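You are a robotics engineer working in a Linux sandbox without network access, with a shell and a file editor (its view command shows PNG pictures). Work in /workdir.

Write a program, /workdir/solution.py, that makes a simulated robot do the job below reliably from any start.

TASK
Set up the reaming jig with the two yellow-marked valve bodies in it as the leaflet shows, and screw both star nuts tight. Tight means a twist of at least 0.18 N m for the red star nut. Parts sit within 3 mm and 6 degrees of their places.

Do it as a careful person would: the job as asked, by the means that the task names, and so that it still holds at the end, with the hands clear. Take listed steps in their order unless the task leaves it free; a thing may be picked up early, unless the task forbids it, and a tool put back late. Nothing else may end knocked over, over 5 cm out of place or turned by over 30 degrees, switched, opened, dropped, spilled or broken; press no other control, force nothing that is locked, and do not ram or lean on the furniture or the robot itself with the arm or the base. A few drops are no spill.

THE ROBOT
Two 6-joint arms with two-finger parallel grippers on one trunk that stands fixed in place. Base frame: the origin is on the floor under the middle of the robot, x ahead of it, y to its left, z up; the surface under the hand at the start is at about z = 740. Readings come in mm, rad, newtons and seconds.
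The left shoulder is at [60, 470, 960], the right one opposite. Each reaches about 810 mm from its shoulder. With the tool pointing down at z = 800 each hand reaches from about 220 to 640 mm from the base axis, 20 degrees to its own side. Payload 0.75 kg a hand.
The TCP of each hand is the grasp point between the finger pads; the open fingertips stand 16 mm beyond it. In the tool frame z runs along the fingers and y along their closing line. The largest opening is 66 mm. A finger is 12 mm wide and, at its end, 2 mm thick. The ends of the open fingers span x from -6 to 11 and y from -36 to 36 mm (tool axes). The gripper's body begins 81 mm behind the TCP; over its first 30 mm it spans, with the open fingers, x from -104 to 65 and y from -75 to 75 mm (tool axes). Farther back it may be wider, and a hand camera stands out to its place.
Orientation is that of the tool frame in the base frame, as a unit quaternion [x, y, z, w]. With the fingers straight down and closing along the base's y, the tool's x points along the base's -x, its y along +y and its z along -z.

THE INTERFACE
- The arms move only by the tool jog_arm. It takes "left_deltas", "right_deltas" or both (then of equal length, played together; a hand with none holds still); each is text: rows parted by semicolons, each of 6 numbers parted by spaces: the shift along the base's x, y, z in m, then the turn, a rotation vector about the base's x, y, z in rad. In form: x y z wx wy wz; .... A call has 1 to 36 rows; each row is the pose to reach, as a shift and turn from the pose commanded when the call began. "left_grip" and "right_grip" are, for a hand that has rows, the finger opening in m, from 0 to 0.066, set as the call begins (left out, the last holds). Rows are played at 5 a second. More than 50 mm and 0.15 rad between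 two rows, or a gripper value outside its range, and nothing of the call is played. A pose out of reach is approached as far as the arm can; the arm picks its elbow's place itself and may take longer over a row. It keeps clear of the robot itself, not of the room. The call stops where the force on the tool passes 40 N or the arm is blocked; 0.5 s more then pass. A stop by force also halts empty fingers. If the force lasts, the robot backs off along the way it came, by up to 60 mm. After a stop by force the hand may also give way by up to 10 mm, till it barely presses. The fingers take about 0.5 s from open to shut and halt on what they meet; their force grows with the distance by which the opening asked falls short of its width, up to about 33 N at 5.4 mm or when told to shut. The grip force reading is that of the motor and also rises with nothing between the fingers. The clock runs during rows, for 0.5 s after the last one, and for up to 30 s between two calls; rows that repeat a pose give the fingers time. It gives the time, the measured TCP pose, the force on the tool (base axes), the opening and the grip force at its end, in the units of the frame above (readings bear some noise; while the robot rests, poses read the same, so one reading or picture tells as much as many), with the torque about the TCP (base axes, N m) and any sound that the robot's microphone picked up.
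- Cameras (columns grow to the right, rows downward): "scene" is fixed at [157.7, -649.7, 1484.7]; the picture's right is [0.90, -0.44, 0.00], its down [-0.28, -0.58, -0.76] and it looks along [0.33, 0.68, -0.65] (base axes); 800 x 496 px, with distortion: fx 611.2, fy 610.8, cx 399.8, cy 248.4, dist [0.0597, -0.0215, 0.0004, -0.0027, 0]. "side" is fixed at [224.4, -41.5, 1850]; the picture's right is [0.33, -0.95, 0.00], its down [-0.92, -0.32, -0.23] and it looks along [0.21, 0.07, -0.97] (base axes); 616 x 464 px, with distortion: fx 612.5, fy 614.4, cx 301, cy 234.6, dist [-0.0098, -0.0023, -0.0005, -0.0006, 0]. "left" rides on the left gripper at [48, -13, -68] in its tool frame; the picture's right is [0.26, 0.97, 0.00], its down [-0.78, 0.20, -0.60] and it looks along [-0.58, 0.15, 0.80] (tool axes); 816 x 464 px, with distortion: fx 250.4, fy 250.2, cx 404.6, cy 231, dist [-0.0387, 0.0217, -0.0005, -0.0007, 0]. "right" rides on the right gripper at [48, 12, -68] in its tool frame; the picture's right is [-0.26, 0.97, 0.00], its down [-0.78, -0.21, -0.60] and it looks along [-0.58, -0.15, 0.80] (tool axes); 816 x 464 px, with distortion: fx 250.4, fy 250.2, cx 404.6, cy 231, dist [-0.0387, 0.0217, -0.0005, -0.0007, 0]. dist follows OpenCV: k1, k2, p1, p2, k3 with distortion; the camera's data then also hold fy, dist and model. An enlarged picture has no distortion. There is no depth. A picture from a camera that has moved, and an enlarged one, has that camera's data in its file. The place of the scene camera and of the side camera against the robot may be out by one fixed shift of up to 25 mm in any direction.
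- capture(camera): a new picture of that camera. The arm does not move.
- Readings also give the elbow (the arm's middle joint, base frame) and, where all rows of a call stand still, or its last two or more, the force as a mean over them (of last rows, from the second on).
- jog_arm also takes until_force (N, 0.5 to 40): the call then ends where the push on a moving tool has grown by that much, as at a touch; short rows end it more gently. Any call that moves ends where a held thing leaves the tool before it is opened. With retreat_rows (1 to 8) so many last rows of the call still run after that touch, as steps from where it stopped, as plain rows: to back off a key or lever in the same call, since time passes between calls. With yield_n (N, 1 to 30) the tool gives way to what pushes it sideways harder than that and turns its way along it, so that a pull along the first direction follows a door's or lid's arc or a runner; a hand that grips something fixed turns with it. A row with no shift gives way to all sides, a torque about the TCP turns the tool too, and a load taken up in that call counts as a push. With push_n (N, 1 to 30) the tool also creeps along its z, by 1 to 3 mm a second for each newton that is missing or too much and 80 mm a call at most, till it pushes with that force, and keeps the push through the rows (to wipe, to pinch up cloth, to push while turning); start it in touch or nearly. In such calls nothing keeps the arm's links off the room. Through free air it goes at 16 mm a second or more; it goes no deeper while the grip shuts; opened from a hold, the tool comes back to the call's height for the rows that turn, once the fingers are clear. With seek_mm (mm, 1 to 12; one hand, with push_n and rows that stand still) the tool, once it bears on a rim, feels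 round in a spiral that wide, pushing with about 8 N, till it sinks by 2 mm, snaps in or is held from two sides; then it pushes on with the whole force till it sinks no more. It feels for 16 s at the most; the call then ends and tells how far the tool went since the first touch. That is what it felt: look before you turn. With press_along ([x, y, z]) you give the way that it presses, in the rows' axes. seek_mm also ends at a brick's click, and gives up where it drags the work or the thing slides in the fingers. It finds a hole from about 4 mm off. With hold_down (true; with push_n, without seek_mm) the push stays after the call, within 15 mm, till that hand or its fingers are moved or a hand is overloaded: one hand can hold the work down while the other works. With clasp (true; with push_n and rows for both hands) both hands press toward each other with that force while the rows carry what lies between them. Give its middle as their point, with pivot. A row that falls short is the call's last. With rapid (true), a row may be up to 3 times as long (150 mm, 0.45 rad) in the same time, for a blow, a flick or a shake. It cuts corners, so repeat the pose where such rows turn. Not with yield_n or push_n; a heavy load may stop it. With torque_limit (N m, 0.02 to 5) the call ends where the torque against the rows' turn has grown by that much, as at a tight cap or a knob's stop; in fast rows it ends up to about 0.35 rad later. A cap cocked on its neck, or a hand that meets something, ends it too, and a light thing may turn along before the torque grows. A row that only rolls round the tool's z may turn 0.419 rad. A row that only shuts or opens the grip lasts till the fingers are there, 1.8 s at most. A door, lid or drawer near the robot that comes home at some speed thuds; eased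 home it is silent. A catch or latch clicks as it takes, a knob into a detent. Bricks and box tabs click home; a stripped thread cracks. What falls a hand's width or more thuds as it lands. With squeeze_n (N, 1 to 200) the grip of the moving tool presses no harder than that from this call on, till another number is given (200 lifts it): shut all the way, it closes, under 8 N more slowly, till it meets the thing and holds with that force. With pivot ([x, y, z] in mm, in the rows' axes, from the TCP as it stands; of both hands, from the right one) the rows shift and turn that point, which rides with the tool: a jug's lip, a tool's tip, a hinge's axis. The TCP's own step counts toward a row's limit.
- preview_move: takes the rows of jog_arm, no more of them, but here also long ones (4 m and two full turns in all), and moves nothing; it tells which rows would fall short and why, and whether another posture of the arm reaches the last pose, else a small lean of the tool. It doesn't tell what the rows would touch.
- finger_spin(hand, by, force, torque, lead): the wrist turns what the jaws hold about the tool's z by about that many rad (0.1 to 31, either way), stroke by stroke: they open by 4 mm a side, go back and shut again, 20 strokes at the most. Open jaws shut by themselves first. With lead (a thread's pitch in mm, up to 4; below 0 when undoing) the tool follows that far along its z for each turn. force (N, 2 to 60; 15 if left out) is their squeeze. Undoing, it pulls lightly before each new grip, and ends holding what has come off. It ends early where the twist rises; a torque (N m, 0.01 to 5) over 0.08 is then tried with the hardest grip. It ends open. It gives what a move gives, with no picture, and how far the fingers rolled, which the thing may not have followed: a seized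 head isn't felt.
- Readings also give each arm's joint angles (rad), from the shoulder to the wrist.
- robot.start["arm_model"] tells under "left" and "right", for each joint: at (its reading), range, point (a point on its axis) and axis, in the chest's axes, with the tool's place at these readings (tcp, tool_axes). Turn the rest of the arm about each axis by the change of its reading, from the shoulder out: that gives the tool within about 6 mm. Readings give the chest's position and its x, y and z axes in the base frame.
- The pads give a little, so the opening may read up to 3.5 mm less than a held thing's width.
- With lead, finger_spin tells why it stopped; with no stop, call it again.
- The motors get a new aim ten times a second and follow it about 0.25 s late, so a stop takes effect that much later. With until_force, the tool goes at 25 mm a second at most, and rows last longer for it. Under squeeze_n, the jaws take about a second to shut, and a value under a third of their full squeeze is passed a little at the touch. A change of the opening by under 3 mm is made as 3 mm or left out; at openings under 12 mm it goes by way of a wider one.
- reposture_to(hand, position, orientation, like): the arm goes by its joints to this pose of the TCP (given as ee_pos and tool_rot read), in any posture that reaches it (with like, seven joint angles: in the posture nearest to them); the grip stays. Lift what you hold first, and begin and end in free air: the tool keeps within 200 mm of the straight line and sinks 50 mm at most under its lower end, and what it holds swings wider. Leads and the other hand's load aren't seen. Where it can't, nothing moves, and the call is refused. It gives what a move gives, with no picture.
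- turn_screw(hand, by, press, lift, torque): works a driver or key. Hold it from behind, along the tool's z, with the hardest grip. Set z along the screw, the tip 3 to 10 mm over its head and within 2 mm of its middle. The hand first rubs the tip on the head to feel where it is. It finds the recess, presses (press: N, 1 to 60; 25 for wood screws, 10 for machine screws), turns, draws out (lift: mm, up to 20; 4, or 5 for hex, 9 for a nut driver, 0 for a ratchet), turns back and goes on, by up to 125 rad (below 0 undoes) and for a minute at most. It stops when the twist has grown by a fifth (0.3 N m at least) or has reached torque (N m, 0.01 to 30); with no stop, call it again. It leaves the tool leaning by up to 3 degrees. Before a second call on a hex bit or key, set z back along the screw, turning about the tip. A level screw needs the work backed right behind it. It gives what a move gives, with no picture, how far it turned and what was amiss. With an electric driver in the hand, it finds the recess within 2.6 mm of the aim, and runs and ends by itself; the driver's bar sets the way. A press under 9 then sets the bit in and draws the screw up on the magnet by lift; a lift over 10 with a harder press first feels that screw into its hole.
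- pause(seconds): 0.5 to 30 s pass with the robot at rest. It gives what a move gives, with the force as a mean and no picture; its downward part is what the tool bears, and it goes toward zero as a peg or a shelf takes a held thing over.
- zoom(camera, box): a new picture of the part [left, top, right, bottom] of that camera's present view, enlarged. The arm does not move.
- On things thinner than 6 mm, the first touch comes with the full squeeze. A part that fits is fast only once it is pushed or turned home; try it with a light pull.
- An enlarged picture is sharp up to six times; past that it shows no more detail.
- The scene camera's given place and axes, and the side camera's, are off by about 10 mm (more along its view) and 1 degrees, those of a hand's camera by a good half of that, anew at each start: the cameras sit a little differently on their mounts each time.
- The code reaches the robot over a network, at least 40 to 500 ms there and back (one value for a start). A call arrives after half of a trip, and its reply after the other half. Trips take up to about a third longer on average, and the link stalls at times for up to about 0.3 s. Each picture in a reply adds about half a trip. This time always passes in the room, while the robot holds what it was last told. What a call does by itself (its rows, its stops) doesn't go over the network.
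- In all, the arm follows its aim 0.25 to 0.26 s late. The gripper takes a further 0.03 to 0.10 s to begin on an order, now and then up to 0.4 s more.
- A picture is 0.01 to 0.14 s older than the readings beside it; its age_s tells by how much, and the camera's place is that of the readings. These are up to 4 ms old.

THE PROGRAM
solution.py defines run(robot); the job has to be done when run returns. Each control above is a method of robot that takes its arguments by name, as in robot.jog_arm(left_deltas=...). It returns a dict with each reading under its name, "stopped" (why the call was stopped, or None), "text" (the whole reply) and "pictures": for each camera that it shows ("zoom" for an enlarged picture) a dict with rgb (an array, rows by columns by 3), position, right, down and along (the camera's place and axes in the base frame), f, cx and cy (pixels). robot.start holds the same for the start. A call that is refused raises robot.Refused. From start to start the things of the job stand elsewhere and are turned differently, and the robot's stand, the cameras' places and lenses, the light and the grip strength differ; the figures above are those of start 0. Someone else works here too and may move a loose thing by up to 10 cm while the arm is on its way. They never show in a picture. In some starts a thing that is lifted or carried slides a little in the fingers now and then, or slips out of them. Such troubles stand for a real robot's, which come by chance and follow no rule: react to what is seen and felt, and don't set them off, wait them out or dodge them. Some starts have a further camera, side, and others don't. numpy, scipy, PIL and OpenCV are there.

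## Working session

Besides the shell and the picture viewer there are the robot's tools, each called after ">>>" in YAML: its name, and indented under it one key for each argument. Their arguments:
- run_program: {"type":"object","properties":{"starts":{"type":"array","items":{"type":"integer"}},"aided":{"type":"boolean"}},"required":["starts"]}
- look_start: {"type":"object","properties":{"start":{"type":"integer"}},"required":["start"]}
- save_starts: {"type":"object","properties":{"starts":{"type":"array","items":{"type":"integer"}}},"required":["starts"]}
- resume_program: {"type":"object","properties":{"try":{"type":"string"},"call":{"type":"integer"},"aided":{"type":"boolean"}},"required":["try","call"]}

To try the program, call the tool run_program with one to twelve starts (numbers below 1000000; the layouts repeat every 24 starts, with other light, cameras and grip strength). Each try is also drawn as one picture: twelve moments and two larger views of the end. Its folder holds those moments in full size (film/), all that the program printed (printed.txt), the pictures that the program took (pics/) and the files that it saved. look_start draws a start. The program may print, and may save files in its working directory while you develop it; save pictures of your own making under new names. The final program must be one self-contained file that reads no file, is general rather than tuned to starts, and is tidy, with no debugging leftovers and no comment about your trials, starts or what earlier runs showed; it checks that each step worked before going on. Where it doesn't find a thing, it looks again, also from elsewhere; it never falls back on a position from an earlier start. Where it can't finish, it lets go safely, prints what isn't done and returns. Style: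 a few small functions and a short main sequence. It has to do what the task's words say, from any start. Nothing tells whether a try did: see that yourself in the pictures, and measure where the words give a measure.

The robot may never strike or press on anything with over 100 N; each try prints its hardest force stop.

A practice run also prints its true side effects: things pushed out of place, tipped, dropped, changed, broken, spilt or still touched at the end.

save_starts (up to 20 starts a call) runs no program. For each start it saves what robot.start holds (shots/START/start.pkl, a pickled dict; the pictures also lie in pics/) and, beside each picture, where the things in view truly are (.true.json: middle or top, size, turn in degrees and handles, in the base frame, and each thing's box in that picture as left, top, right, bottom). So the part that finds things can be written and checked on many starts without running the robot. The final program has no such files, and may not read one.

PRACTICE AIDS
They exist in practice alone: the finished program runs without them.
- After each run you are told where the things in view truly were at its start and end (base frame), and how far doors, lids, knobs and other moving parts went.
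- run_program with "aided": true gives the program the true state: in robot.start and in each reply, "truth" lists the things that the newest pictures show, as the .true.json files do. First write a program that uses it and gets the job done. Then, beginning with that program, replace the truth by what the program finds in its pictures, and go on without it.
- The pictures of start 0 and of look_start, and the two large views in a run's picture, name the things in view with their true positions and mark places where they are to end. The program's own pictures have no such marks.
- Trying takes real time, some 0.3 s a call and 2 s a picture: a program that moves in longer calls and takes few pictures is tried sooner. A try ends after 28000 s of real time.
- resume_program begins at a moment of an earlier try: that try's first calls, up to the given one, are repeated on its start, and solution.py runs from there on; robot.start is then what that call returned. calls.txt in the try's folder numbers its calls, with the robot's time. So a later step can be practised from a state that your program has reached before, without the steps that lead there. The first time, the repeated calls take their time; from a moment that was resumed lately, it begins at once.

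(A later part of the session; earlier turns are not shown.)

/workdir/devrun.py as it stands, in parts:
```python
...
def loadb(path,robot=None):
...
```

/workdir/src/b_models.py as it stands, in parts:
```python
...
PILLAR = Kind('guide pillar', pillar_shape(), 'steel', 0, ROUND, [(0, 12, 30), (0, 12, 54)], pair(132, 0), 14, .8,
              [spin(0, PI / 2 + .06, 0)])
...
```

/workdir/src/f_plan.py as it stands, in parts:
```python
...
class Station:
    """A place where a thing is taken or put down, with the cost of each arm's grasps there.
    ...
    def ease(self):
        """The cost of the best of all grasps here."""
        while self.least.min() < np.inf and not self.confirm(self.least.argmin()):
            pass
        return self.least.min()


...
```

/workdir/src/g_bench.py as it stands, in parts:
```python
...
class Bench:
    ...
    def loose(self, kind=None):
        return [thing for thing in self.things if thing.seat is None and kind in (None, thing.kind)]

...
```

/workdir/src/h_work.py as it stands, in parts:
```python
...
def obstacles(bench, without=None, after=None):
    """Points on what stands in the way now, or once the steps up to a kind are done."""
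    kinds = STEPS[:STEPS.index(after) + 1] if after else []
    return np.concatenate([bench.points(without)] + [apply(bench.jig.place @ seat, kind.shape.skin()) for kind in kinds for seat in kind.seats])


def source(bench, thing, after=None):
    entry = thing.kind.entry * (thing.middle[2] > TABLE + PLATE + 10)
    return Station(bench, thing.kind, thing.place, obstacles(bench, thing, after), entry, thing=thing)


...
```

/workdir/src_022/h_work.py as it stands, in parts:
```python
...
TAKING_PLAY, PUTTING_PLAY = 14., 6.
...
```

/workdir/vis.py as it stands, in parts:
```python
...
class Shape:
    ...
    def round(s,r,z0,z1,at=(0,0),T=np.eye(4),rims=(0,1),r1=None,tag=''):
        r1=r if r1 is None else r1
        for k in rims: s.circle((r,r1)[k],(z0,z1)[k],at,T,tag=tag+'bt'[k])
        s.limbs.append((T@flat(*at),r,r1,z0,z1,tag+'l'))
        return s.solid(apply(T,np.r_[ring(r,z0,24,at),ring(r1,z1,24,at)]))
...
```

```bash
cd /workdir && cat src/f_plan.py src/g_bench.py
```

```text
from d_see import *  #dev


# ---------------------------------------------------------------- choosing grasps and ways

LEANS = np.radians([0] + [k * lean for lean in (8, 16, 23, 30, 37, 41, 45, 50, 55, 67, 80, 90, 127, 135, 143) for k in (1, -1)] + [180])
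PAD = np.array([PAD_X, 0, TIP - 3])
TAKING_PLAY, PUTTING_PLAY, EXTRA_MOVE = 14., 6., 2.5
Move = namedtuple('Move', 'source target arm width grasp take put cost')


@lru_cache
def grasps(kind):
    """The ways to hold a thing: the tool's poses in the thing's frame, and the widths there."""
    tools = [tool_pose((0, 0, height + 3 * math.cos(lean) + 5 * abs(math.sin(lean))), yaw, lean) @ pose(-PAD)
             for (yaw, _, height), lean in product(kind.holds, LEANS)]
    return np.array(tools), np.repeat([width for _, width, _ in kind.holds], len(LEANS))


@lru_cache
def variants(kind, askew):
    """For each grasp, the tool's poses that give it and their extra costs.

    They differ by the thing's symmetry; askew, also by small turns that the thing follows as the fingers shut.
    """
    roll = 13 * DEG if kind.holds[0][2] > 5 else 5 * DEG
    tweaks = list(product((0, roll, -roll), (0, .33, -.33) if kind is VEE else (0,))) if askew else [(0, 0)]
    turns = np.array([spin(0, 0, 2 * PI * k / kind.turns) for k in range(kind.turns)])
    tools = [turns[:, None] @ spin(0, 0, skew) @ grasps(kind)[0] @ pose(PAD) @ pose((0, 0, -9 * abs(r)), turn(r, 0, 0)) @ pose(-PAD)
             for r, skew in tweaks]
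    return np.concatenate(tools).swapaxes(0, 1), np.repeat([1.5 * (r != 0) + 2.5 * (skew != 0) for r, skew in tweaks], kind.turns)


def room(arm, tool, gap, points, ceiling=25.):
    """How far the hand stays from the table and from the points."""
    fingers, palm, back = finger_shape(round(gap)), palm_shape(arm.side), inv(tool)
    tips = apply(tool, np.concatenate(fingers.corners[::2]))[:, 2].min()
    lowest = apply(tool, np.concatenate(palm.corners + fingers.corners[1::2]))[:, 2].min()
    points = points[points[:, 2] > min(tips - 1, lowest - ceiling)]
    inside = apply(back, points)
    return min(fingers.distance(inside[points[:, 2] > tips - 1], ceiling), palm.distance(inside, ceiling + 4) - 4,
               lowest - TABLE - 4, ceiling if tips > TABLE - 2.5 else -1)


def strain(arm, tools, rise):
    """How awkward it is for the arm to work at each of these tool poses and straight above it."""
    costs, fair = np.full(tools.shape[:-2], np.inf), (np.abs(tools[..., 2, 1]) < .4) & (tools[..., 2, 2] < 0)
    if fair.any():
        tools = tools[fair]
        low, high = arm.solve(tools), arm.solve(raised(tools, rise))
        margin = np.minimum(np.minimum(low, high) - LOWEST, HIGHEST - np.maximum(low, high))
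        sight = tools[:, 2, :3] @ unit(PAD - arm.mount[:3, 3])
        cost = (np.arccos(-tools[:, 2, 2].clip(-1, 1)) / (45 * DEG)) ** 2 + (np.maximum(0., sight + .75) / .35) ** 2
        cost += (np.maximum(1 - margin / .35, 0) ** 2).sum(1) * 1.5 + (low[:, 5] / 4) ** 2
        possible = (margin.min(1) > 0) & (np.abs(low - high).max(1) < .6) & arm.aloft(tools) & arm.aloft(tools @ pose((0, 0, -20)))
        costs[fair] = np.where(possible, cost, np.inf)
    return costs


class Station:
    """A place where a thing is taken or put down, with the cost of each arm's grasps there.

    The costs start as the arm's strain alone; what tight room adds is worked out as it is needed.
    """

    def __init__(self, bench, kind, place, points, entry, play=TAKING_PLAY, seat=None, thing=None):
        self.arms, self.kind, self.place, self.play, self.seat, self.thing = bench.arms, kind, place, play, seat, thing
        self.entry, self.rise = entry, max(22., entry + 14)
        self.points = points[norm(points[:, :2] - place[:2, 3], axis=1) < 280]
        self.own = apply(place, kind.shape.skin())
        tools, extra = variants(kind, thing is not None)
        self.tools = place @ tools
        self.costs = np.concatenate([strain(arm, self.tools, self.rise) + extra + bench.grudge(arm, self.tools) for arm in self.arms])
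        self.least, self.checked = self.costs.min(1), np.zeros(self.costs.shape, bool)

    def choice(self, k):
        """The arm, the grasp's number and the tool's pose of a row's cheapest variant."""
        side, index = divmod(k, len(self.tools))
        return self.arms[side], index, self.tools[index, self.costs[k].argmin()]

    def confirm(self, k):
        """Whether a row's cost is final; if not, works out more of it."""
        (arm, index, tool), best = self.choice(k), self.costs[k].argmin()
        if self.checked[k, best]:
            return True
        space = 12. if palm_shape(arm.side).distance(apply(inv(tool), self.own), 6) > 5 else 0.
        for height in (0, self.rise / 2):
            space = space > .5 and room(arm, raised(tool, height), grasps(self.kind)[1][index] + self.play, self.points, space)
        self.costs[k, best] += (6 / (space + .5)) ** 2 - .23 if space > .5 else np.inf
        self.least[k], self.checked[k, best] = self.costs[k].min(), True
        return False

    def ease(self):
        """The cost of the best of all grasps here."""
        while self.least.min() < np.inf and not self.confirm(self.least.argmin()):
            pass
        return self.least.min()


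def cheapest_chain(sources, stops, seat, direct):
    """By the costs as they stand: the legs from a source by way of stops to a seat, as (from, to, row)."""
    stations = [seat, *stops]
    table = np.array([station.least for station in stations])
    ahead = np.r_[0, np.full(len(stops), np.inf)]
    for _ in range(3):
        ahead[1:] = (table[1:] + (table + ahead[:, None]).min(0)).min(1) + EXTRA_MOVE
    table += ahead[:, None]
    choices = table if direct else np.r_[np.full_like(table[:1], np.inf), table[1:]]
    here, legs = min(sources, key=lambda source: (source.least + choices.min(0)).min()), []
    while here is not seat:
        total = choices + here.least
        if total.min() == np.inf:
            return []
        i, k = np.unravel_index(total.argmin(), total.shape)
        legs.append((here, stations[i], k))
        here, choices = stations[i], table
    return legs


def route(sources, stops, seat, direct=True):
    """The first move on the cheapest way from one of the sources to a seat, with the cost of the whole way; or None."""
    while True:
        legs = cheapest_chain(sources, stops, seat, direct)
        if not legs:
            return None
        if all(station.confirm(k) for *ends, k in legs for station in ends):
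            source, target, k = legs[0]
            (arm, index, take), put = source.choice(k), target.choice(k)[2]
            turned = source.costs[k].argmin() % source.kind.turns
            cost = sum(a.least[row] + b.least[row] + EXTRA_MOVE for a, b, row in legs) - EXTRA_MOVE
            return Move(source, target, arm, grasps(source.kind)[1][index], variants(source.kind, False)[0][index, turned], take, put, cost)
from f_plan import *  #dev


# ---------------------------------------------------------------- the bench

SURVEY = [(290, 420, 1040, -15, -5), (470, 400, 1040, -15, 3), (540, 300, 1050, -15, 12), (500, 130, 1040, -15, 15),
          (470, 170, 1010, -75, 8), (380, 120, 1030, -20, 0), (290, 100, 1030, -15, -5)]
SURVEY_CHANGES = [(0, 0), (40, -25), (-30, 20)]
LOOSE = [FULL_RACK, VEE, VALVE, BRIDGE, BUSH, WASHER, NUT]


class Bench:
    """The two arms, and what they have seen of the table."""

    def __init__(self, robot):
        self.arms = tuple(Arm(robot, name) for name in SIDES)
        self.arms[0].partner, self.arms[1].partner = self.arms[::-1]
        self.jig, self.things, self.failures = None, [], []
        self.last, self.fallen, self.swings = np.array([450., 0, TABLE]), None, [0, .6, -.6]
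        self.cells = np.stack(np.meshgrid(np.arange(200., 1000, 10), np.arange(-850., 850, 10), [TABLE], indexing='ij'), -1)[:, :, 0]
        self.bare, self.taken, self.pale = np.zeros((3, *self.cells.shape[:2]))

    def loose(self, kind=None):
        return [thing for thing in self.things if thing.seat is None and kind in (None, thing.kind)]

    def built(self, kind=None):
        return [thing for thing in self.things if thing.seat is not None and kind in (None, thing.kind)]

    def complete(self, kind):
        return len(self.loose(kind) + self.built(kind)) >= len(kind.seats)

    def grudge(self, arm, tools):
        """An extra cost for tool poses like those at which an arm has failed."""
        return sum(3. * (norm(tools[..., :3, 3] - T[:3, 3], axis=-1) < 25) * ((tools * T)[..., :3, :3].sum((-1, -2)) > 2.9)
                   for failed, T in self.failures if failed is arm)

    def carried(self, view):
        return [Thing(view.arm.held.kind, view.arm.tool(view.q) @ view.arm.grasp)] if view.arm.held else []

    def others(self, view, *things):
        """What may hide these things in a picture."""
        return in_view(view, [t for t in (self.jig, *self.things, *self.carried(view)) if t not in things])

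    def walls(self):
        """Points round whatever large things stand behind the jig; the white leaflet leans back."""
        blocked = (self.taken > 0) & (self.bare == 0) & (self.cells[..., 0] > self.jig.place[0, 3] + 50)
        blocked = cv2.morphologyEx(blocked.astype(np.uint8), cv2.MORPH_OPEN, np.ones((5, 5), np.uint8))
        rim = blocked > cv2.erode(blocked, np.ones((5, 5), np.uint8))
        lean = .52 * (cv2.blur(self.pale * blocked, (7, 7)) > .4 * cv2.blur(self.taken * blocked, (7, 7)))[rim]
        return np.concatenate([self.cells[rim] + np.outer(lean, (height, 0, 0)) + (0, 0, height) for height in range(0, 261, 10)])

    def points(self, without=None):
        """Points on all that the hand must keep off."""
        things = [thing for thing in (self.jig, *self.things) if thing is not without]
        return np.concatenate([self.walls()] + [apply(thing.place, thing.kind.shape.skin()) for thing in things])

    def note(self, view):
        """Brings the loose things up to date with a picture."""
        masks, back = colours(view), inv(camera(view))
        known = [self.jig, *self.built(), *self.carried(view)]
        hidden = covered(view, in_view(view, known), 3)
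        for thing in self.loose():
            whole = view.outline(thing.kind.shape, back @ thing.place)
            shown = whole & ~hidden
            if shown.sum() > max(40, .6 * whole.sum()) and view.inside(view.pixels(apply(back, thing.middle)), 8):
                if masks['mat'][shown].mean() > .85:
                    log('  gone', thing.kind.name, thing.place)  #dev
                    self.things.remove(thing)
                elif masks[thing.kind.colour][shown].mean() > .7 and thing.doubt < 1.3 * norm(apply(back, thing.middle)):
                    known += [thing] * (thing.kind not in (RACK, PILLAR))
        for new in sightings(view, masks, [kind for kind in LOOSE if kind is not self.fallen], known):
            if new.kind is not FULL_RACK:
                self.enter(new)
            elif self.enter(Thing(RACK, new.place, new.doubt)):
                for hole in RACK_HOLES:
                    place, share = refine(view, PILLAR, new.place @ hole, in_view(view, known), 1.5, 1.)
                    if share > .45:
                        self.enter(Thing(PILLAR, place, new.doubt))

    def chart(self, view):
        """Counts for each cell of the table how often it showed bare mat, something else, and something pale."""
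        masks, hidden = colours(view), covered(view, self.others(view), 4)
        seen = apply(inv(camera(view)), self.cells)
        uv = view.pixels(seen)
        ok = view.inside(uv) & (norm(seen, axis=2) < 2.2 * np.minimum(seen[..., 2], camera(view)[2, 3] - TABLE))
        u, v = (uv * ok[..., None]).round().astype(int).transpose(2, 0, 1)
        self.bare += ok & ~hidden[v, u] & (cv2.erode(masks['mat'].view(np.uint8), np.ones((3, 3), np.uint8)) > 0)[v, u]
        self.taken += ok & ~hidden[v, u] & ~masks['mat'][v, u]
        self.pale += ok & ~hidden[v, u] & masks['steel'][v, u]

    def enter(self, new):
        """Takes a sighting into the list of things, unless a better one holds its place."""
        offset = apply(inv(self.jig.place), new.middle)
        rivals = [thing for thing in self.loose() if thing.overlaps(new) and {thing.kind, new.kind} != {RACK, PILLAR}]
        if abs(offset[0]) > 600 or abs(offset[1]) > 380 or any(thing.doubt < new.doubt for thing in rivals):
            return False
        same = next((thing for thing in rivals if thing.kind is new.kind), None)
        self.things = [thing for thing in self.things if thing is same or thing not in rivals]
        if same:
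            same.place, same.doubt = new.kind.turned(new.place, same.place), new.doubt
        else:
            log('  new', new.kind.name, new.place, new.doubt, [t.kind.name for t in rivals])  #dev
            self.things.append(new)
        return True

    def align(self, view, reaches=(8, 4, 2)):
        """Calibrates an arm on the jig with the pillars and the bridge that are in it."""
        firm, shape = self.built(PILLAR) + self.built(BRIDGE), Shape().add(JIG.shape, np.eye(4))
        for thing in firm:
            shape.add(thing.kind.shape, thing.seat)
        return calibrate(view, self.jig.place, shape, self.others(view, self.jig, *firm), reaches)

    def look(self, arm):
        """Takes a picture and learns from it. view.jig is the jig as the hand now reckons it, if it shows."""
        view = arm.look()
        view.jig = self.align(view)
        self.note(view)
        self.chart(view)
        return view

    def clear(self, arm, q, points, gap):
        """Whether the hand and its load can travel at these joint angles."""
        tool = raised(arm.tool(q), -15)
        near = points[norm(points[:, :2] - tool[:2, 3], axis=1) < 260]
        if arm.held:
            kind, place = arm.held.kind, tool @ arm.grasp
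            if apply(place, kind.corners)[:, 2].min() < TABLE or kind.shape.distance(apply(inv(place), near), 10) < 8:
                return False
        return room(arm, tool, gap, near, 10) > 8 and arm.aloft(tool)

    def travel(self, arm, goal, opening=None):
        """Takes a hand up, over everything and down to a tool pose; the other hand makes way first."""
        if norm(arm.partner.tool()[:3, 3] - arm.partner.parking[:3, 3]) > 60:
            self.travel_alone(arm.partner, arm.partner.parking)
        self.travel_alone(arm, goal, opening)

    def travel_alone(self, arm, goal, opening=None):
        start, points, gap = arm.tool(), self.points(), max(arm.gap, opening or 0)

        def column(T, level):
            heights = np.linspace(0, max(0, level - T[2, 3]), math.ceil(max(0, level - T[2, 3]) / 30) + 1)
            elbow = min(.8, arm.solve(T)[2])
            return [np.clip(arm.solve(raised(T, height), elbow), LOWEST - .15, HIGHEST) for height in heights]

        for level in np.arange(min(start[2, 3], goal[2, 3]), 1100, 20):
            up, down = column(start, level), column(goal, level)[::-1]
            across = arm.pace(up[-1], down[0], 20)
            if all(self.clear(arm, q, points, gap) for q in [up[-1]] + across[::-1]):
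                break
        else:
            raise Trouble('no free way')
        if len(up) > 1 and (opening is not None or arm.adrift):
            arm.follow(up[1:], 30)
            up = up[-1:]
        if arm.adrift:
            arm.repose(arm.q - arm.give(arm.q)[0])
        arm.follow(up[1:] + down[:1], opening=opening, touching=True)
        arm.follow(down[1:] or down, 25, hold=2)

    def calibrate(self, arm):
        """Looks the table over from high up until the jig shows, and calibrates the arm on it."""
        views = []
        for shift, swing in SURVEY_CHANGES:
            for x, y, z, yaw, lean in SURVEY:
                tool = tool_pose((x + shift, y * arm.side, z), (yaw + swing) * DEG * arm.side, lean * DEG)
                arm.follow([np.clip(arm.solve(tool), LOWEST - .15, HIGHEST)], hold=2)
                views.append(arm.look())
            arm.follow([arm.solve(arm.parking)])
            arm.mount = find_mount(views)
            found = find_jig(views)
            if found:
                break
        else:
            raise Trouble('the jig was not found')
        best, T = found
        if self.jig is None:
            seen = camera(best) @ T
            self.jig = Thing(JIG, flat(*seen[:2, 3], TABLE + PLATE, math.atan2(seen[1, 0], seen[0, 0])))
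            log('jig', self.jig.place)  #dev
        calibrate(best, self.jig.place, JIG.shape, in_view(best, []), (4, 2), T)
        for view in sorted(views, key=lambda view: norm(view.q - best.q))[1:]:
            self.align(view, (16, 8, 4, 2))
        log(arm.name, np.degrees(arm.errors[:6]), arm.errors[6:12])  #dev
        return views

    def survey(self):
        for arm in self.arms:
            arm.repose(arm.solve(raised(arm.parking, 30)))
        views = [view for arm in self.arms for view in self.calibrate(arm)]
        for step, view in product((self.note, self.chart), views):
            step(view)

    def look_at(self, spot, swing, slant, distance):
        """Looks at a spot with the nearer hand, slanting from above and turned from its outward direction."""
        arm, points = self.arms[int(spot[1] < 0)], self.points()
        outward = math.atan2(spot[1] - 470 * arm.side, spot[0] - 60) + swing
        eye = apply(flat(*spot, outward), distance * np.array([-math.sin(slant), 0, math.cos(slant)]))
        tool = tool_pose(eye, outward, slant - 18 * DEG) @ pose(-arm.mount[:3, 3])
        for rise in range(0, 200, 15):
            q = np.clip(arm.solve(raised(tool, rise), .8), LOWEST, HIGHEST)
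            if self.clear(arm, q, points, 66.):
                self.travel(arm, arm.tool(q), 66.)
                return self.look(arm)
        raise Trouble('no place to look from')

    def strangers(self, view, kind):
        """The patches of a kind's colour and size, on the mat or the jig, that no known thing accounts for."""
        masks, back = colours(view), inv(camera(view))
        under = [thing for thing in (self.jig, *self.built(BRIDGE)) if thing.kind.colour != kind.colour]
        others = self.others(view, *under)
        hidden, mask = covered(view, others, 3), masks[kind.colour]
        if kind.colour == 'brass':
            mask = mask | masks['metal'] & ~view.outline(JIG.shape, back @ self.jig.place, 3)
        mat = self.cells[self.bare > 0]
        for blob in blobs(mask, hidden, 5):
            spot = spot_of(view, blob, TABLE + 20)
            size = np.count_nonzero(blob) * (apply(back, spot)[2] / view.focal[0] / kind.radius) ** 2
            if .2 < size < 8 and norm(mat - spot, axis=1).min() < 70 and masks[kind.colour][blob].mean() > .04:
                yield spot, Sight(view, back, blob, hidden, others)

    def examine(self, kind, spot):
        """Looks at a spot from three sides, and takes in the thing that lies there in whatever way."""
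        sights = []
        for swing in (0, .9, -.9):
            with suppress(Trouble):
                view = self.look_at(spot, swing, 42 * DEG, 220)
                dev.snap(view, self, 'examine')  #dev
                near = [sight for place, sight in self.strangers(view, kind) if norm(place - spot) < 25 + kind.radius]
                sights += sorted(near, key=lambda sight: -np.count_nonzero(sight.blob))[:1]
            if not sights:
                return
        score, place = pose_from(kind, sights) if len(sights) > 1 else (0, None)
        log('NOTE examined', len(sights), score, place, None if place is None else place[2, :3], dev.truth(kind, place))  #dev
        if score > .6:
            self.things.append(Thing(kind, place))
            dev.snap(sights[-1].view, self, 'found')  #dev

    def lose(self, thing):
        """Forgets where a thing is and how it lies."""
        self.things = [other for other in self.things if other is not thing]
        self.last, self.fallen = thing.middle, thing.kind

    def search(self, kind):
        """Looks for the missing things of a kind, first where one was last and then all over the table."""
        jig, near, examined = self.jig.place[:3, 3], np.r_[self.last[:2], TABLE], []
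        spots = [(near, 0, 280), (near, .8, 330), (near, -.8, 330)]
        spots += [(jig + (x, y, -PLATE), self.swings[0], 350) for y in np.array([110, 330, -110, -330]) * math.copysign(1, near[1])
                  for x in (-130, 110)]
        for spot, swing, distance in spots:
            if self.complete(kind):
                break
            with suppress(Trouble):
                view = self.look_at(np.maximum(spot, (330, -700, 0)), swing, 22 * DEG, distance)
                dev.snap(view, self, 'search')  #dev
                for place in sorted((place for place, _ in self.strangers(view, kind)), key=lambda place: norm(place - near))[:2]:
                    if not self.complete(kind) and all(norm(place - other) > 20 for other in examined):
                        examined.append(place)
                        self.examine(kind, place)
        else:
            self.swings = np.roll(self.swings, 1)
        self.fallen = None
```

```bash
cd /workdir && cat src/h_work.py
```

```text
from g_bench import *  #dev


# ---------------------------------------------------------------- taking and putting

AIMS = np.r_[np.zeros((2, 3)), ring(1.5, 0, 4), ring(2.8, 0, 6)]


def locate(bench, arm, thing):
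    """Looks at a loose thing from close by, and fails if it is not where it was."""
    before = thing.place
    view = bench.look(arm)
    if thing not in bench.things:
        raise Trouble(f'the {thing.kind.name} has gone')
    steady = thing.upright and (thing.kind is PILLAR or thing.place[2, 3] < TABLE + 6)
    place, share = refine(view, thing.kind, thing.place, bench.others(view, thing), 2., lean=.008 if steady else .05)
    log('  locate', before, place, share)  #dev
    dev.snap(view, bench, 'locate', [Thing(thing.kind, place)], thing)  #dev
    if share < .45:
        bench.lose(thing)
        raise Trouble(f'the {thing.kind.name} does not show')
    thing.place, thing.doubt = thing.kind.turned(place, before), norm(apply(inv(camera(view)), thing.middle))
    moved = untwist(inv(before) @ thing.place)
    if norm(moved[:3]) > 10 or norm(moved[3:]) > 12 * DEG:
        raise Trouble(f'the {thing.kind.name} lies otherwise')


def take(bench, move):
    arm, thing, width, tool = move.arm, move.source.thing, move.width, move.take
    approach = inv(thing.place) @ tool
    hover = apply(thing.place, thing.kind.corners)[:, 2].max() + 14 - apply(tool, PAD)[2]
    outlook, points, wide = raised(tool, hover) @ pose((0, 0, -15)), bench.points(), min(66., width + 30)
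    while room(arm, raised(outlook, -8), wide, points) < 5 and outlook[2, 3] < 1000:
        outlook = raised(outlook, 10)
    bench.travel(arm, outlook, wide)
    locate(bench, arm, thing)
    tool = thing.place @ approach
    if room(arm, tool, width + TAKING_PLAY, bench.points(thing)) < -1:
        raise Trouble(f'something is in the way of the {thing.kind.name}')
    arm.slide(raised(tool, hover - 5), opening=width + TAKING_PLAY)
    arm.settle(raised(tool, hover - 5), 2., 4.)
    if norm(arm.miss(tool)[:2]) > 5:
        raise Trouble('the hand does not come to its place')
    arm.slide(raised(tool, 1))
    arm.settle(tool, 1.2, 1.2, tries=3)
    arm.grip(0)
    log('  gripped', arm.gap, width, arm.miss(tool))  #dev
    if not width - 5 < arm.gap < width + 3:
        arm.grip(width + TAKING_PLAY)
        arm.slide(raised(tool, hover))
        bench.lose(thing)
        raise Trouble(f'the {thing.kind.name} is not between the fingers')
    bench.things.remove(thing)
    arm.held, arm.grasp = thing, inv(arm.tool()) @ tool @ inv(move.grasp)
    arm.grasp[1, 3] = inv(move.grasp)[1, 3]
    arm.slide(raised(tool, move.source.rise))


def best_fit(view, kind, T, prior, moves, others):
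    """Fits a thing from its expected pose and, if that does not convince, from other starts."""
    def fitted(start, reaches):
        share, fit = fit_thing(view, kind, T, prior, reaches, others, start)
        moved = untwist(inv(T) @ fit)
        return share - .02 * math.sqrt(moved @ inv(prior) @ moved), fit
    fits = [fitted(T, (3, 2)), fitted(T, (7, 4, 2))]
    if max(score for score, _ in fits) < .72:
        fits += [fitted(T @ move, (10, 5, 2)) for move in moves]
    return max(fits, key=lambda fit: fit[0])


def check_grasp(view):
    """Sees how the thing lies in the fingers."""
    arm = view.arm
    pads = inv(arm.grasp) @ pose(PAD)
    prior = adjoint(pads) @ spread(2.5, .7, 2.5, .02, .06, .03) @ adjoint(pads).T
    slips = [pads @ twist([x, 0, z, 0, pitch, 0]) @ inv(pads) for x, z, pitch in product((-4, 0, 4), (-4, 0, 4), (-.15, 0, .15))]
    share, T = best_fit(view, arm.held.kind, inv(arm.mount) @ arm.grasp, prior, slips, in_view(view, []))
    d = untwist(pose(-PAD) @ arm.mount @ T @ inv(arm.grasp) @ pose(PAD)); log('  in hand', share, d[:3], np.degrees(d[3:]), arm.gap)  #dev
    if share < .35:
        raise Trouble(f'the {arm.held.kind.name} does not show in the fingers')
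    arm.grasp = arm.mount @ T


def lower(arm, place, entry):
    """Lowers the held thing in light steps till it sinks no more. Gives how far above its place it stays."""
    tool, foot = place @ inv(arm.grasp), apply(arm.grasp, (0, 0, arm.held.kind.corners[:, 2].min()))
    stalls = 0
    trace = []  #dev
    for _ in range(30):
        miss = arm.miss(tool, foot)
        height, inside = -miss[2], -miss[2] < entry - 2.5
        trace.append(miss)  #dev
        if height < 0 or stalls > (1 if not entry else 4 if inside else 2):
            break
        if height > entry + 4.5 or (entry and height > entry + 1 and norm(miss[:2]) > .9 and not stalls):
            level = max(min(entry + 3, height), height - 7)
        else:
            level = max(height - (6 if height < entry - 6 and not stalls else 3.2 + stalls / 2), -3)
        shift = (ring(1.2, 0, 3)[stalls % 3] * (stalls > 0) - miss * (.6, .6, 0)) * inside
        arm.slide(pose(shift) @ raised(tool, level), touching=level < entry + 1 or stalls > 0)
        stalls = stalls + 1 if level < height - 2 and height + arm.miss(tool, foot)[2] < .6 else 0
    log('  lower', *trace)  #dev
    return height


def let_go(bench, arm):
    """Opens the fingers where the thing stands, and lifts them off it."""
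    thing, tool = arm.held, arm.tool()
    thing.place = tool @ arm.grasp
    bench.things.append(thing)
    arm.held = None
    arm.grip(arm.gap + 2 + PUTTING_PLAY)
    top = apply(thing.place, thing.kind.corners)[:, 2].max()
    arm.slide(raised(tool, top + 16 - apply(tool, PAD)[2]))
    return thing


def put(bench, arm, place, tool, entry):
    """Carries the held thing to a place and lets it in, aiming anew where it stays on a rim."""
    kind = arm.held.kind
    place = kind.turned(place, tool @ arm.grasp, kind.choice)
    bench.travel(arm, raised(place @ inv(arm.grasp), entry + 14))
    for offset in AIMS:
        view = bench.look(arm)
        check_grasp(view)
        dev.snap(view, bench, 'above')  #dev
        seen = view.jig @ inv(bench.jig.place) @ place if view.jig is not None and entry else place
        if not entry and kind.shape.distance(apply(inv(place), bench.points())) < 5:
            raise Trouble('the place is not free')
        if lower(arm, pose(offset) @ seen, entry) < max(entry - 2.8, 3):
            return
        arm.slide(raised(place @ inv(arm.grasp), entry + 8), touching=True)
    raise Trouble(f'the {kind.name} does not go in')


def seen_in_seat(bench, arm, thing):
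    """Looks at a thing in the jig. Gives the share of its edges found, its pose, and the pose that it should have."""
    kind, view = thing.kind, bench.look(arm)
    eye = camera(view) if view.jig is None else bench.jig.place @ inv(view.jig) @ camera(view)
    place = kind.turned(raised(bench.jig.place @ thing.seat, -thing.sunk), thing.place, kind.choice)
    middle = adjoint(pose(kind.middle))
    prior = middle @ spread(3, 3, 4, *[1.5 / kind.radius] * 3) @ middle.T
    moves = [inv(place) @ thing.place] + [pose((x, y, min(kind.entry, 7))) for x, y in product((-3, 0, 3), repeat=2)]
    share, T = best_fit(view, kind, inv(eye) @ place, prior, moves, bench.others(view, thing))
    log('  seat', share, apply(inv(place) @ eye @ T, kind.middle) - kind.middle, np.degrees(tilt(place, eye @ T)))  #dev
    dev.snap(view, bench, 'seat', [Thing(kind, camera(view) @ T)], thing)  #dev
    return share, eye @ T, place


def check_seat(bench, arm, thing):
    """Looks, twice if need be, whether a thing sits in its seat; if not, it counts as loose where it is."""
    for rise in (0, 25):
        if rise:
            arm.slide(raised(arm.tool(), rise) @ pose((12, 0, 0)))
        share, seen, place = seen_in_seat(bench, arm, thing)
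        off = apply(seen, thing.kind.middle) - apply(place, thing.kind.middle)
        if share > .4 and norm(off) < 3 and tilt(seen, place) < 5.5 * DEG:
            thing.place = place
            return
    thing.place, thing.seat = seen, None
    if share < .55:
        bench.lose(thing)
    raise Trouble(f'the {thing.kind.name} is not in its seat')


# ---------------------------------------------------------------- the star nuts

STEP, TWIST, WIDE = 10 * DEG, .33, 46.


def stroke_range(arm, place, grasp, points):
    """The longest stretch of yaws over which a hand can go round a nut's axis, from its clockwise end."""
    tools = [place @ spin(0, 0, k * STEP) @ grasp for k in range(36)]
    qs = [arm.solve(tool) for tool in tools]
    fine = [arm.allows(q, -.1) and np.abs(q - last).max() < .45 and arm.aloft(tool) and room(arm, tool, WIDE, points, 8) > 6
            for tool, q, last in zip(tools, qs, np.roll(qs, 1, 0))]
    length, first = max(((fine * 2 + [False]).index(False, k) - k, k) for k in range(36))
    return first * STEP, (first + min(length - 1, 22)) * STEP


def plan_strokes(bench, nut):
    """The arm, the grasp and the stretch of yaws that suit a nut best."""
    place, points, plans = bench.jig.place @ nut.seat, bench.points(nut), []
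    points = points[norm(points[:, :2] - place[:2, 3], axis=1) < 280]
    for arm, grasp in product(bench.arms, grasps(NUT)[0][:17]):
        low, high = stroke_range(arm, raised(place, -THREAD), grasp, points)
        plans.append(((high - low) * grasp[2, 2] ** 2, arm, grasp, low, high))
    merit, *plan = max(plans, key=lambda plan: plan[0])
    if merit <= 0:
        raise Trouble('no hand can turn the star nut')
    return plan


def swing(arm, place, grasp, start, end, sink=0.):
    """Takes the hand round a nut's axis."""
    shares = np.linspace(0, 1, math.ceil(abs(end - start) / .12) + 1)
    arm.follow([arm.solve(raised(place, -sink * t) @ spin(0, 0, start + t * (end - start)) @ grasp) for t in shares], touching=True)


def stroke(arm, nut, place, grasp, start, end, feel):
    """Grips a nut and turns it clockwise, feeling for the twist near the end of its way. Gives the last twist."""
    tool = raised(place, -min(nut.sunk, THREAD)) @ spin(0, 0, start) @ grasp
    arm.slide(tool)
    arm.settle(tool, 1., 1., tries=3)
    arm.grip(0)
    if not 28 < arm.gap < 37:
        raise Trouble('the star nut is not between the fingers')
    yaw, felt = start, 0.
    while yaw > end + .01 and felt < TWIST:
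        by = min(yaw - end, 1.5 * STEP if feel and nut.sunk > THREAD - 1 else 2 * PI)
        swing(arm, raised(place, -min(nut.sunk, THREAD) - 1.5), grasp, yaw, yaw - by, PITCH * by / (2 * PI))
        yaw, nut.sunk = yaw - by, nut.sunk + PITCH * by / (2 * PI)
        felt = -arm.tool()[:3, 2] @ arm.reply[arm.name + '_wrist_torque']
    log('  stroke', nut.sunk, inv(place) @ arm.tool() @ inv(grasp), felt, arm.gap)  #dev
    arm.grip(WIDE)
    swing(arm, raised(place, -min(nut.sunk, THREAD)), grasp, yaw, start)
    return felt


def screw(bench, nut, tight):
    """Screws a nut down to its washer, or on until the twist shows twice that it is tight."""
    recover(bench)
    arm, grasp, low, high = plan_strokes(bench, nut)
    log('NOTE screw', arm.name, np.degrees(tilt(grasp, DOWN)), np.degrees(high - low), nut.sunk)  #dev
    bench.travel(arm, raised(bench.jig.place @ nut.seat, 22) @ spin(0, 0, high) @ grasp, WIDE)
    view = bench.look(arm)
    place = (bench.jig.place if view.jig is None else view.jig) @ nut.seat
    depth, stops = THREAD + (3 if tight else -.2), 0
    while nut.sunk < depth - .01 and stops < 2:
        end = max(low, high - (depth - nut.sunk) / PITCH * 2 * PI)
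        stops = stops + 1 if stroke(arm, nut, place, grasp, high, end, tight) > TWIST else 0
    log('NOTE sunk', nut.sunk, stops)  #dev
    arm.slide(raised(arm.tool(), 24))
    share, seen, place = seen_in_seat(bench, arm, nut)
    nut.place, high = place, seen[2, 3] - place[2, 3]
    if share > .4 and high > 3:
        nut.sunk = max(0., nut.sunk - high)
        raise Trouble('the star nut has not come down')
    if share < .4 or (tight and stops < 2):
        raise Trouble('the star nut is not tight')


# ---------------------------------------------------------------- the job

def resting_places(bench, kind, points, tipped=False):
    """Free poses in which a thing can be put down for a change of grasp, each with its depth of entry."""
    found = []
    if kind is PILLAR:
        holes = [rack.place @ hole for rack in bench.loose(RACK) for hole in RACK_HOLES] + [bench.jig.place @ seat for seat in kind.seats]
        taken = [thing.place[:3, 3] for thing in bench.things if thing.kind is kind]
        found = [(hole, kind.entry) for hole in holes if all(norm(hole[:3, 3] - place) > 15 for place in taken)]
    free = (bench.bare > 0).astype(np.uint8)
    free[tuple(((points[:, :2] - bench.cells[0, 0, :2]) / 10).round().astype(int).clip(0, np.array(free.shape) - 1).T)] = 0
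    space = 10 * cv2.distanceTransform(free, cv2.DIST_L2, 5) - min(kind.radius, 40)
    cost = norm(bench.cells - (340, 0, TABLE), axis=2) + 3 * np.maximum(50 - space, 0) + 1e4 * (space < 12)
    for number in range(7):
        spot = bench.cells[np.unravel_index(cost.argmin(), cost.shape)]
        cost += 1e4 * (norm(bench.cells - spot, axis=2) < 80)
        near = points[norm(points - spot, axis=1) < kind.radius + 100]
        for rest in kind.rests[kind is PILLAR:3 if tipped and number < 4 else 1]:
            for yaw in np.arange(0, (kind.period if rest[2, 2] > .9 else 2 * PI) - .01, PI / 4) if rest[2, 2] < .9 or kind.period else [0]:
                place = flat(*spot, yaw) @ rest
                if rest[2, 2] > -.9 and kind.shape.distance(apply(inv(place), near)) > 8:
                    found.append((place, 0.))
    return found


def obstacles(bench, without=None, after=None):
    """Points on what stands in the way now, or once the steps up to a kind are done."""
    kinds = STEPS[:STEPS.index(after) + 1] if after else []
    return np.concatenate([bench.points(without)] + [apply(bench.jig.place @ seat, kind.shape.skin()) for kind in kinds for seat in kind.seats])


def source(bench, thing, after=None):
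    entry = thing.kind.entry * (thing.middle[2] > TABLE + PLATE + 10)
    return Station(bench, thing.kind, thing.place, obstacles(bench, thing, after), entry, thing=thing)


def open_seats(bench, kind):
    return [seat for seat in kind.seats if not any(thing.seat is seat for thing in bench.built(kind))]


def plan(bench, things, seats, early=False):
    """For each seat, the first move on the best way of one of the things to it. Early, they go to a resting place first."""
    kind, sources = things[0].kind, [source(bench, thing) for thing in things]
    points = obstacles(bench, after=STEPS[STEPS.index(kind) - 1] if early and kind is not VEE else None)
    places = resting_places(bench, kind, points, not all(thing.upright for thing in things))
    for seat in seats:
        target = Station(bench, kind, bench.jig.place @ seat, points, kind.entry, PUTTING_PLAY, seat)
        if seat is seats[0] or kind is PILLAR:
            stops = [Station(bench, kind, place, points, entry) for place, entry in places if norm(place - target.place) > 1]
        move = route(sources, stops, target, not early)
        if move:
            yield move, seat


def set_down(bench, arm):
    """Puts the held thing on a free place, upright if the grasp allows."""
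    kind, points = arm.held.kind, bench.points()
    places = [(place @ spin(0, 0, 2 * PI * k / kind.turns), entry)
              for place, entry in resting_places(bench, kind, points, True) for k in range(kind.turns)]
    tools = np.array([place for place, _ in places]).reshape(-1, 4, 4) @ inv(arm.grasp)
    costs = strain(arm, tools, 28) + bench.grudge(arm, tools) + [10 * (place[2, 2] < .9) for place, _ in places]
    for k in np.argsort(costs)[:np.count_nonzero(costs < np.inf)]:
        if room(arm, tools[k], arm.gap + PUTTING_PLAY, points) > 4:
            bench.failures.append((arm, tools[k]))
            put(bench, arm, places[k][0], tools[k], places[k][1])
            bench.failures.pop()
            return let_go(bench, arm)
    raise Trouble(f'no place for the {kind.name}')


def recover(bench):
    """After a failed move: frees the hands, and finds what has fallen."""
    for arm in bench.arms:
        if arm.held and arm.empty():
            arm.held.place = arm.tool() @ arm.grasp
            log('NOTE lost', arm.held.place)  #dev
            bench.lose(arm.held)
            arm.held = None
        if arm.held:
            arm.slide(raised(arm.tool(), 10), touching=True)
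            set_down(bench, arm)
    kind, known = bench.fallen, list(bench.things)
    if kind:
        bench.search(kind)
        for thing, seat in product([thing for thing in bench.loose(kind) if thing not in known], open_seats(bench, kind)):
            if thing.upright and norm(thing.middle - apply(bench.jig.place @ seat, kind.middle)) < 6:
                thing.seat = seat
                check_seat(bench, bench.look_at(thing.middle, 0, 35 * DEG, 130).arm, thing)


def carry(bench, move):
    """Takes a thing from one station to another."""
    thing, arm, tool = move.source.thing, move.arm, move.take
    log('MOVE', thing.kind.name, thing.place, 'relay' if move.target.seat is None else move.target.seat[:2, 3], move.target.place, arm.name, move.width, move.cost, move.take, move.put)  #dev
    bench.last = thing.middle
    try:
        take(bench, move)
        tool = move.put
        put(bench, arm, move.target.place, tool, move.target.entry)
    except Trouble:
        bench.failures += [(arm, tool)] * (not arm.empty())
        raise
    let_go(bench, arm)
    if move.target.seat is not None:
        thing.seat = move.target.seat
        check_seat(bench, arm, thing)


def move_aside(bench, things):
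    """Takes the first of these things that can be moved to a resting place."""
    for thing in things:
        for move, _ in plan(bench, [thing], open_seats(bench, thing.kind)[:1], early=True):
            carry(bench, move)
            return True
    return False


def fetch_early(bench, kind):
    """Brings out from behind the jig what could hardly be reached over it after this step."""
    def barred(thing):
        return source(bench, thing, thing.kind).ease() > 4 and source(bench, thing, kind).ease() > source(bench, thing).ease() + 1

    recover(bench)
    for _ in range(4):
        near = [thing for thing in bench.loose() if thing.kind in STEPS and thing.kind is not PILLAR
                and norm(thing.middle - bench.jig.middle) < 260 and barred(thing)]
        if not move_aside(bench, sorted(near, key=lambda thing: source(bench, thing).ease())):
            return


def build(bench, kind):
    """Brings one more thing of a kind into the jig; the hardest seat comes first."""
    dev.save(bench)  #dev
    recover(bench)
    bench.search(kind)
    seats = open_seats(bench, kind)
    things = sorted(bench.loose(kind), key=lambda thing: thing.doubt)[:len(seats)]
    if seats and not things:
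        raise Trouble(f'no {kind.name} was found')
    for _ in range(4 if seats else 0):
        move, seat = max(plan(bench, things, seats), key=lambda planned: planned[0].cost, default=(None, None))
        if not move:
            near = [other for other in bench.loose() if other.kind in STEPS[2:] and 1 < norm(other.middle - things[0].middle) < 150]
            move_aside(bench, sorted(near, key=lambda other: norm(other.middle - things[0].middle)))
            break
        carry(bench, move)
        if move.target.seat is not None:
            return
        things, seats = [move.source.thing], [seat]
    if seats:
        raise Trouble(f'no way to bring a {kind.name} to its seat')


def insist(tries, step, *arguments):
    """Repeats a step till it works."""
    for left in reversed(range(tries)):
        try:
            return step(*arguments)
        except Trouble as trouble:
            log('TROUBLE', trouble)  #dev
            if not left:
                raise


def withdraw(bench):
    """Sets down what the hands hold and takes them clear."""
    with suppress(Trouble):
        insist(3, recover, bench)
    for arm in bench.arms if bench.jig else ():
        with suppress(Trouble):
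            insist(3, bench.travel_alone, arm, arm.parking)


def job(bench):
    bench.survey()
    for kind in STEPS:
        with suppress(Trouble):
            insist(4, fetch_early, bench, kind)
        while open_seats(bench, kind):
            insist(7, build, bench, kind)
    # One nut screwed home alone would tip the bridge, so both are run down before either is tightened.
    first, second = bench.built(NUT)
    for nut, tight in ((first, False), (second, True), (first, True)):
        dev.save(bench)  #dev
        insist(3, screw, bench, nut, tight)


def run(robot):
    bench = Bench(robot)
    try:
        job(bench)
    except Trouble as trouble:
        missing = [kind.name for kind in STEPS if len(bench.built(kind)) < len(kind.seats)]
        print(f'Not done: {trouble}. Still to go in: {", ".join(missing) or "nothing"}; the star nuts are not both tight.')
    withdraw(bench)
```

```bash
cd /workdir && cat dev_solution.py devrun.py devlog.py rec.py t8.py ed.py lg.py tl.py
```

```text
import sys; sys.path[:0]=['/workdir','/workdir/src']
from devrun import *
def run(robot):
    robot,bench=begin(robot)
    try:
        if bench is None: bench=Bench(robot)
        else: bench.survey=lambda:None
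        try: job(bench); log('NOTE DONE')
        except Trouble as e: log('NOTE FAILED',e)
        withdraw(bench); log('NOTE end')
    except Exception: log(traceback.format_exc()[-500:])
import sys,os,pickle,copyreg,traceback,json; sys.path[:0]=['/workdir','/workdir/src']
from h_work import *
from rec import Recorder
import b_models
KINDS={k.name:k for k in vars(b_models).values() if isinstance(k,Kind)}
def kind_of(n): return KINDS[n]
copyreg.pickle(Kind,lambda k:(kind_of,(k.name,)))
def snap(view,bench,tag,extra=(),without=None):
    im=view.rgb[:,:,::-1].copy(); J=getattr(view,'jig',None)
    ts=[(Thing(JIG,bench.jig.place if J is None else J),(0,255,255))]+[(t,(255,0,255)) for t in [*bench.things,*bench.carried(view),*extra] if t is not without]
    al=in_view(view,[t for t,_ in ts])
    for k,(t,c) in enumerate(ts):
        T=al[k+1][1]; P,_=view.visible(t.kind.shape,T,al[:k+1]+al[k+2:])
        for u in view.pixels(apply(T,P)): cv2.circle(im,(int(u[0]*16),int(u[1]*16)),5,c,-1,cv2.LINE_AA,4)
    cv2.imwrite('s%04d_%s.jpg'%(dev.robot.n,tag),im[::-1,::-1],[1,92])
dev.snap=snap
def save(bench):
    bench.__dict__.pop('survey',None)
    rs=[a.robot for a in bench.arms]
    for a in bench.arms: a.robot=None
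    pickle.dump(bench,open('b%04d.pkl'%dev.robot.n,'wb'))
    for a,r in zip(bench.arms,rs): a.robot=r
dev.save=save
def loadb(path,robot=None):
    b=pickle.load(open(path,'rb'))
    for a,o in zip(b.arms,b.arms[::-1]):
        a.robot=robot; a.partner=o
        if not hasattr(a,'adrift'): a.adrift=True; a.slack=a.slack*0
    b.arms=tuple(b.arms)
    for t in b.things:
        if not hasattr(t,'sunk'): t.sunk=0.
        if t.seat is not None: t.seat=min(t.kind.seats,key=lambda s:norm(s-t.seat))
    return b
def begin(robot):
    robot=dev.robot=Recorder(robot); dev.f=open('log.txt','w')
    if robot.start['t']>0:
        run,n,*m=open('/workdir/resume.txt').read().split(); robot.n=int((m or [n])[0])
        b=loadb('/workdir/runs/%s/b%04d.pkl'%(run,int(n)),robot)
        for a in b.arms if m else (): a.read(robot.start); a.aim=a.q-a.give(a.q)[0]; a.adrift=True
        return robot,b
    return robot,None
dev.nuts=lambda: [(t['centre'],t['yaw']) for t in dev.robot.truth or [] if 'nut' in t['name']]

def truth(kind,place):
    ts=[t for t in dev.robot.truth or [] if kind.name.split()[-1] in t['name']] if dev.robot and place is not None else []
    return min(((t['centre'],t['yaw']) for t in ts),key=lambda c:norm(c[0]-apply(place,kind.middle)),default='')
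dev.truth=truth
import numpy as np,time
class dev: f=None; robot=None; quiet=False; snap=save=lambda *a:None
def log(*a):
    def fmt(x):
        if isinstance(x,np.ndarray):
            if x.shape==(4,4): return '<%.1f %.1f %.1f y%.1f t%.1f>'%(*x[:3,3],np.degrees(np.arctan2(x[1,0],x[0,0])),np.degrees(np.arccos(min(1,abs(x[2,2])))))
            return '['+' '.join('%.1f'%v for v in x.ravel())+']'
        return '%.2f'%x if isinstance(x,float) else str(x)
    if dev.quiet: return
    r=dev.robot; print(('%4d %5.0f'%(r.n,r.t) if r else ''),*map(fmt,a),file=dev.f,flush=True)
import pickle,cv2,time,numpy as np
def pack(r):
    r=dict(r)
    if 'pictures' in r: r['pictures']={k:{**p,'rgb':cv2.imencode('.png',p['rgb'],[cv2.IMWRITE_PNG_COMPRESSION,1])[1]} for k,p in r['pictures'].items()}
    return r
def unpack(r):
    r=dict(r)
    if 'pictures' in r: r['pictures']={k:{**p,'rgb':cv2.imdecode(p['rgb'],1)} for k,p in r['pictures'].items()}
    return r
class Recorder:
    def __init__(s,robot):
        s.robot=robot; s.start=robot.start; s.Refused=robot.Refused; s.f=open('rec.pkl','wb'); s.n=0; s.t=0; s.truth=None
        pickle.dump(('start',{},pack(robot.start)),s.f)
    def __getattr__(s,name):
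        def call(**k):
            r=getattr(s.robot,name)(**k); s.n+=1; s.t=r.get('t',s.t); s.truth=r.get('truth',s.truth); pickle.dump((name,k,pack(r)),s.f); s.f.flush(); return r
        return call
def load(run):
    import glob
    f=open(glob.glob(f'/workdir/runs/{run}/rec.pkl')[0],'rb'); out=[]
    try:
        while True: out.append(pickle.load(f))
    except EOFError: return out
class End(BaseException): pass
class Replay:
    class Refused(Exception): pass
    def __init__(s,run): s.log=load(run); s.start=unpack(s.log[0][2]); s.n=0; s.t=0; s.truth=None
    def __getattr__(s,name):
        def call(**k):
            if s.n+1>=len(s.log): raise End()
            if s.log[s.n+1][0]!=name:
                if name!='capture': return unpack(next(l[2] for l in s.log[s.n::-1] if 't' in l[2]))
                while s.log[s.n+1][0]!=name: s.n+=1
            s.n+=1; r=unpack(s.log[s.n][2]); s.t=r.get('t',s.t); s.truth=r.get('truth',s.truth); return r
        return call
# offline planning of whole job: t8.py layouts...
from devrun import *
import time,h_work
def plan(i):
    b=loadb('sv/%d.pkl'%i); out=[]; t0=time.time(); dev.quiet=True; n=[0]
    b.failures=[]; b.fallen=None; b.swings=[0]
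    def do(bench,m):
        thing=m.source.thing; n[0]+=1
        tl=lambda T:int(np.degrees(tilt(T,DOWN))+.5)
        c=m.source.least.min()
        ask=norm(inv(thing.place)@m.take-m.grasp)>.01
        if m.cost>8.5 or ask or (m.target.seat is None and m.target.place[0,3]>430 and thing.kind is not PILLAR): out.append('%s(%d,%d)%s%s c%.1f t%d/%d%s'%(thing.kind.name.split()[-1][:4],*thing.place[:2,3],'>(%d,%d)'%tuple(m.target.place[:2,3]) if m.target.seat is None else '',m.arm.name[0],m.cost,tl(m.take),tl(m.put),'*'*int(ask)))
        thing.place=m.target.place; thing.seat=m.target.seat
    h_work.carry=do; b.survey=lambda:None; b.search=lambda *a:None; dev.save=lambda b:None
    def screw(b,nut,tight):
        if tight:
            arm,g,lo,hi=plan_strokes(b,nut)
            if hi-lo<100*DEG: out.append('%s%d/%d'%(arm.name[0],np.degrees(tilt(g,DOWN)),np.degrees(hi-lo)))
    h_work.screw=screw; h_work.insist=lambda n,f,*a:f(*a)
    try: job(b)
    except Trouble as e: out.append('FAIL %s'%e)
    print(i,'%.0fs'%(time.time()-t0),'n%d'%n[0],'; '.join(out),flush=True)
if __name__=='__main__':
    from multiprocessing import Pool
    with Pool(2,maxtasksperchild=1) as p: p.map(plan,[int(a) for a in sys.argv[1:]] or range(24),1)
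def sub(f,a,b):
    f='/workdir/src/'+f; s=open(f).read(); assert s.count(a)==1,(f,a,s.count(a)); open(f,'w').write(s.replace(a,b))
import sys,glob,re
# lg.py run [from [to]] : compact log; only moves with something odd unless a range is given
run=sys.argv[1]; a=int(sys.argv[2]) if len(sys.argv)>2 else 0; b=int(sys.argv[3]) if len(sys.argv)>3 else 1e9; full=len(sys.argv)>2
for d in sorted(glob.glob('/workdir/runs/%s*'%run)):
    lines=['']; 
    for l in open(d+'/log.txt'):
        w=l.split()
        if not w: continue
        if not w[0].isdigit(): lines[-1]+=' !'+l.strip()[:150]; continue
        n=int(w[0])
        if not a<=n<=b or len(w)<3: continue
        k=w[2]; r=' '.join(w[3:])
        if k=='MOVE':
            m=re.search(r'(relay|\[.*?\]) <.*?> (left|right) (\d+) (\S+) .* t(\S+)>$',r); lines.append('%d %s %s %s%s c%s t%s:'%(n,{'vee':'vee','washer':'wash'}.get(w[3],w[4][:4]),m[1].replace('.0',''),m[2][0],m[3],m[4][:-1],m[5][:-2]))
        elif k=='in': v=re.findall(r'-?[\d.]+',r); lines[-1]+=' H%s(%s,%s,p%s)'%(v[0].lstrip('0'),v[1],v[3],v[5])
        elif k=='lower': v=re.findall(r'\[(.*?)\]',r); lines[-1]+=' L%d[%s]'%(len(v),v[-1])
        elif k=='seat': lines[-1]+=' S'+r[1:]
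        elif k=='NOTE' and w[3]=='screw': lines.append('%d screw %s t%s r%s'%(n,w[4][0],w[5][:-3],w[6][:-3]))
        elif k=='NOTE' and w[3] in('sunk','DONE','end'): lines[-1]+=' '+r+(' %ss'%w[1] if w[3]=='end' else '')
        elif k in('TROUBLE','gone','NOTE'): lines[-1]+=' !%d %s'%(n,r.replace('the ','')[:60] if k!='gone' else 'gone '+r[:9])
        elif k not in('cal','settle','new','locate','gripped','direct','jig','left','right','stroke'): lines[-1]+=' !'+l.strip()[:200]
    print('==',d.split('/')[-1],len(lines)-1,'moves')
    for l in lines:
        if l and (full or '!' in l or l.count(' L')>1 or l.count(' S')>1 or 'screw' in l): print(l)
import sys,glob,cv2
from mm import tile
# tl.py run nc scale crop(0/1) ids...
run,nc,k,crop=sys.argv[1],int(sys.argv[2]),float(sys.argv[3]),int(sys.argv[4])
fs=[f for i in sys.argv[5:] for f in sorted(glob.glob('/workdir/runs/%s/s%04d_*.jpg'%(run,int(i))))]
ims=[cv2.imread(f) for f in fs]
if crop: ims=[i[150:464,200:620] for i in ims]
tile('/workdir/view/a.png',ims,nc,k,[f.split('/')[-1][1:-4] for f in fs])
```

```bash
cd /workdir && cat > t23.py <<'E'
from devrun import *
import h_work
i=int(sys.argv[1])
b=loadb('sv/%d.pkl'%i); b.failures=[]; b.fallen=None; b.swings=[0]
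print('jig',b.jig.place[:3,3],np.degrees(math.atan2(b.jig.place[1,0],b.jig.place[0,0])))
for t in b.things: print(t.kind.name,t.place[:3,3].round())
ps=b.loose(PILLAR)
for p in ps:
    s=source(b,p); print('src',s.ease(), np.isfinite(s.costs).any(1).reshape(2,-1).sum(1))
for seat in PILLAR.seats:
    s=Station(b,PILLAR,b.jig.place@seat,obstacles(b),PILLAR.entry,PUTTING_PLAY,seat); print('seat',s.ease(),np.isfinite(s.costs).any(1).reshape(2,-1).sum(1))
E
OMP_NUM_THREADS=1 python t23.py 13; OMP_NUM_THREADS=1 python t8.py 13
```

```text
jig [508.39380077   5.98350826 760.        ] -89.28105165157648
vee block [556. 243. 739.]
vee block [538. 356. 739.]
vee block [522. 473. 739.]
vee block [387. 375. 740.]
rack [634. 278. 741.]
guide pillar [630. 253. 759.]
guide pillar [640. 302. 759.]
valve body [622. -11. 738.]
vee block [608. 114. 740.]
star nut [ 581. -314.  739.]
washer [ 656. -336.  739.]
guide bush [ 493. -233.  738.]
bridge plate [378.  29. 738.]
valve body [ 468. -433.  739.]
guide bush [ 449. -317.  738.]
star nut [ 405. -379.  740.]
washer [ 434. -153.  739.]
vee block [390. 240. 740.]
src 0.3831016394869696 [44  0]
src 0.2693231141787086 [44  0]
seat 0.1622964144435638 [44  4]
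seat 0.1315695570678428 [ 0 44]
13 6s n10 bloc(387,374)>(310,60)l c9.4 t0/0; bloc(555,242)l c3.8 t33/30*; bloc(608,114)l c5.7 t26/23*; FAIL no way to bring a guide pillar to its seat
```

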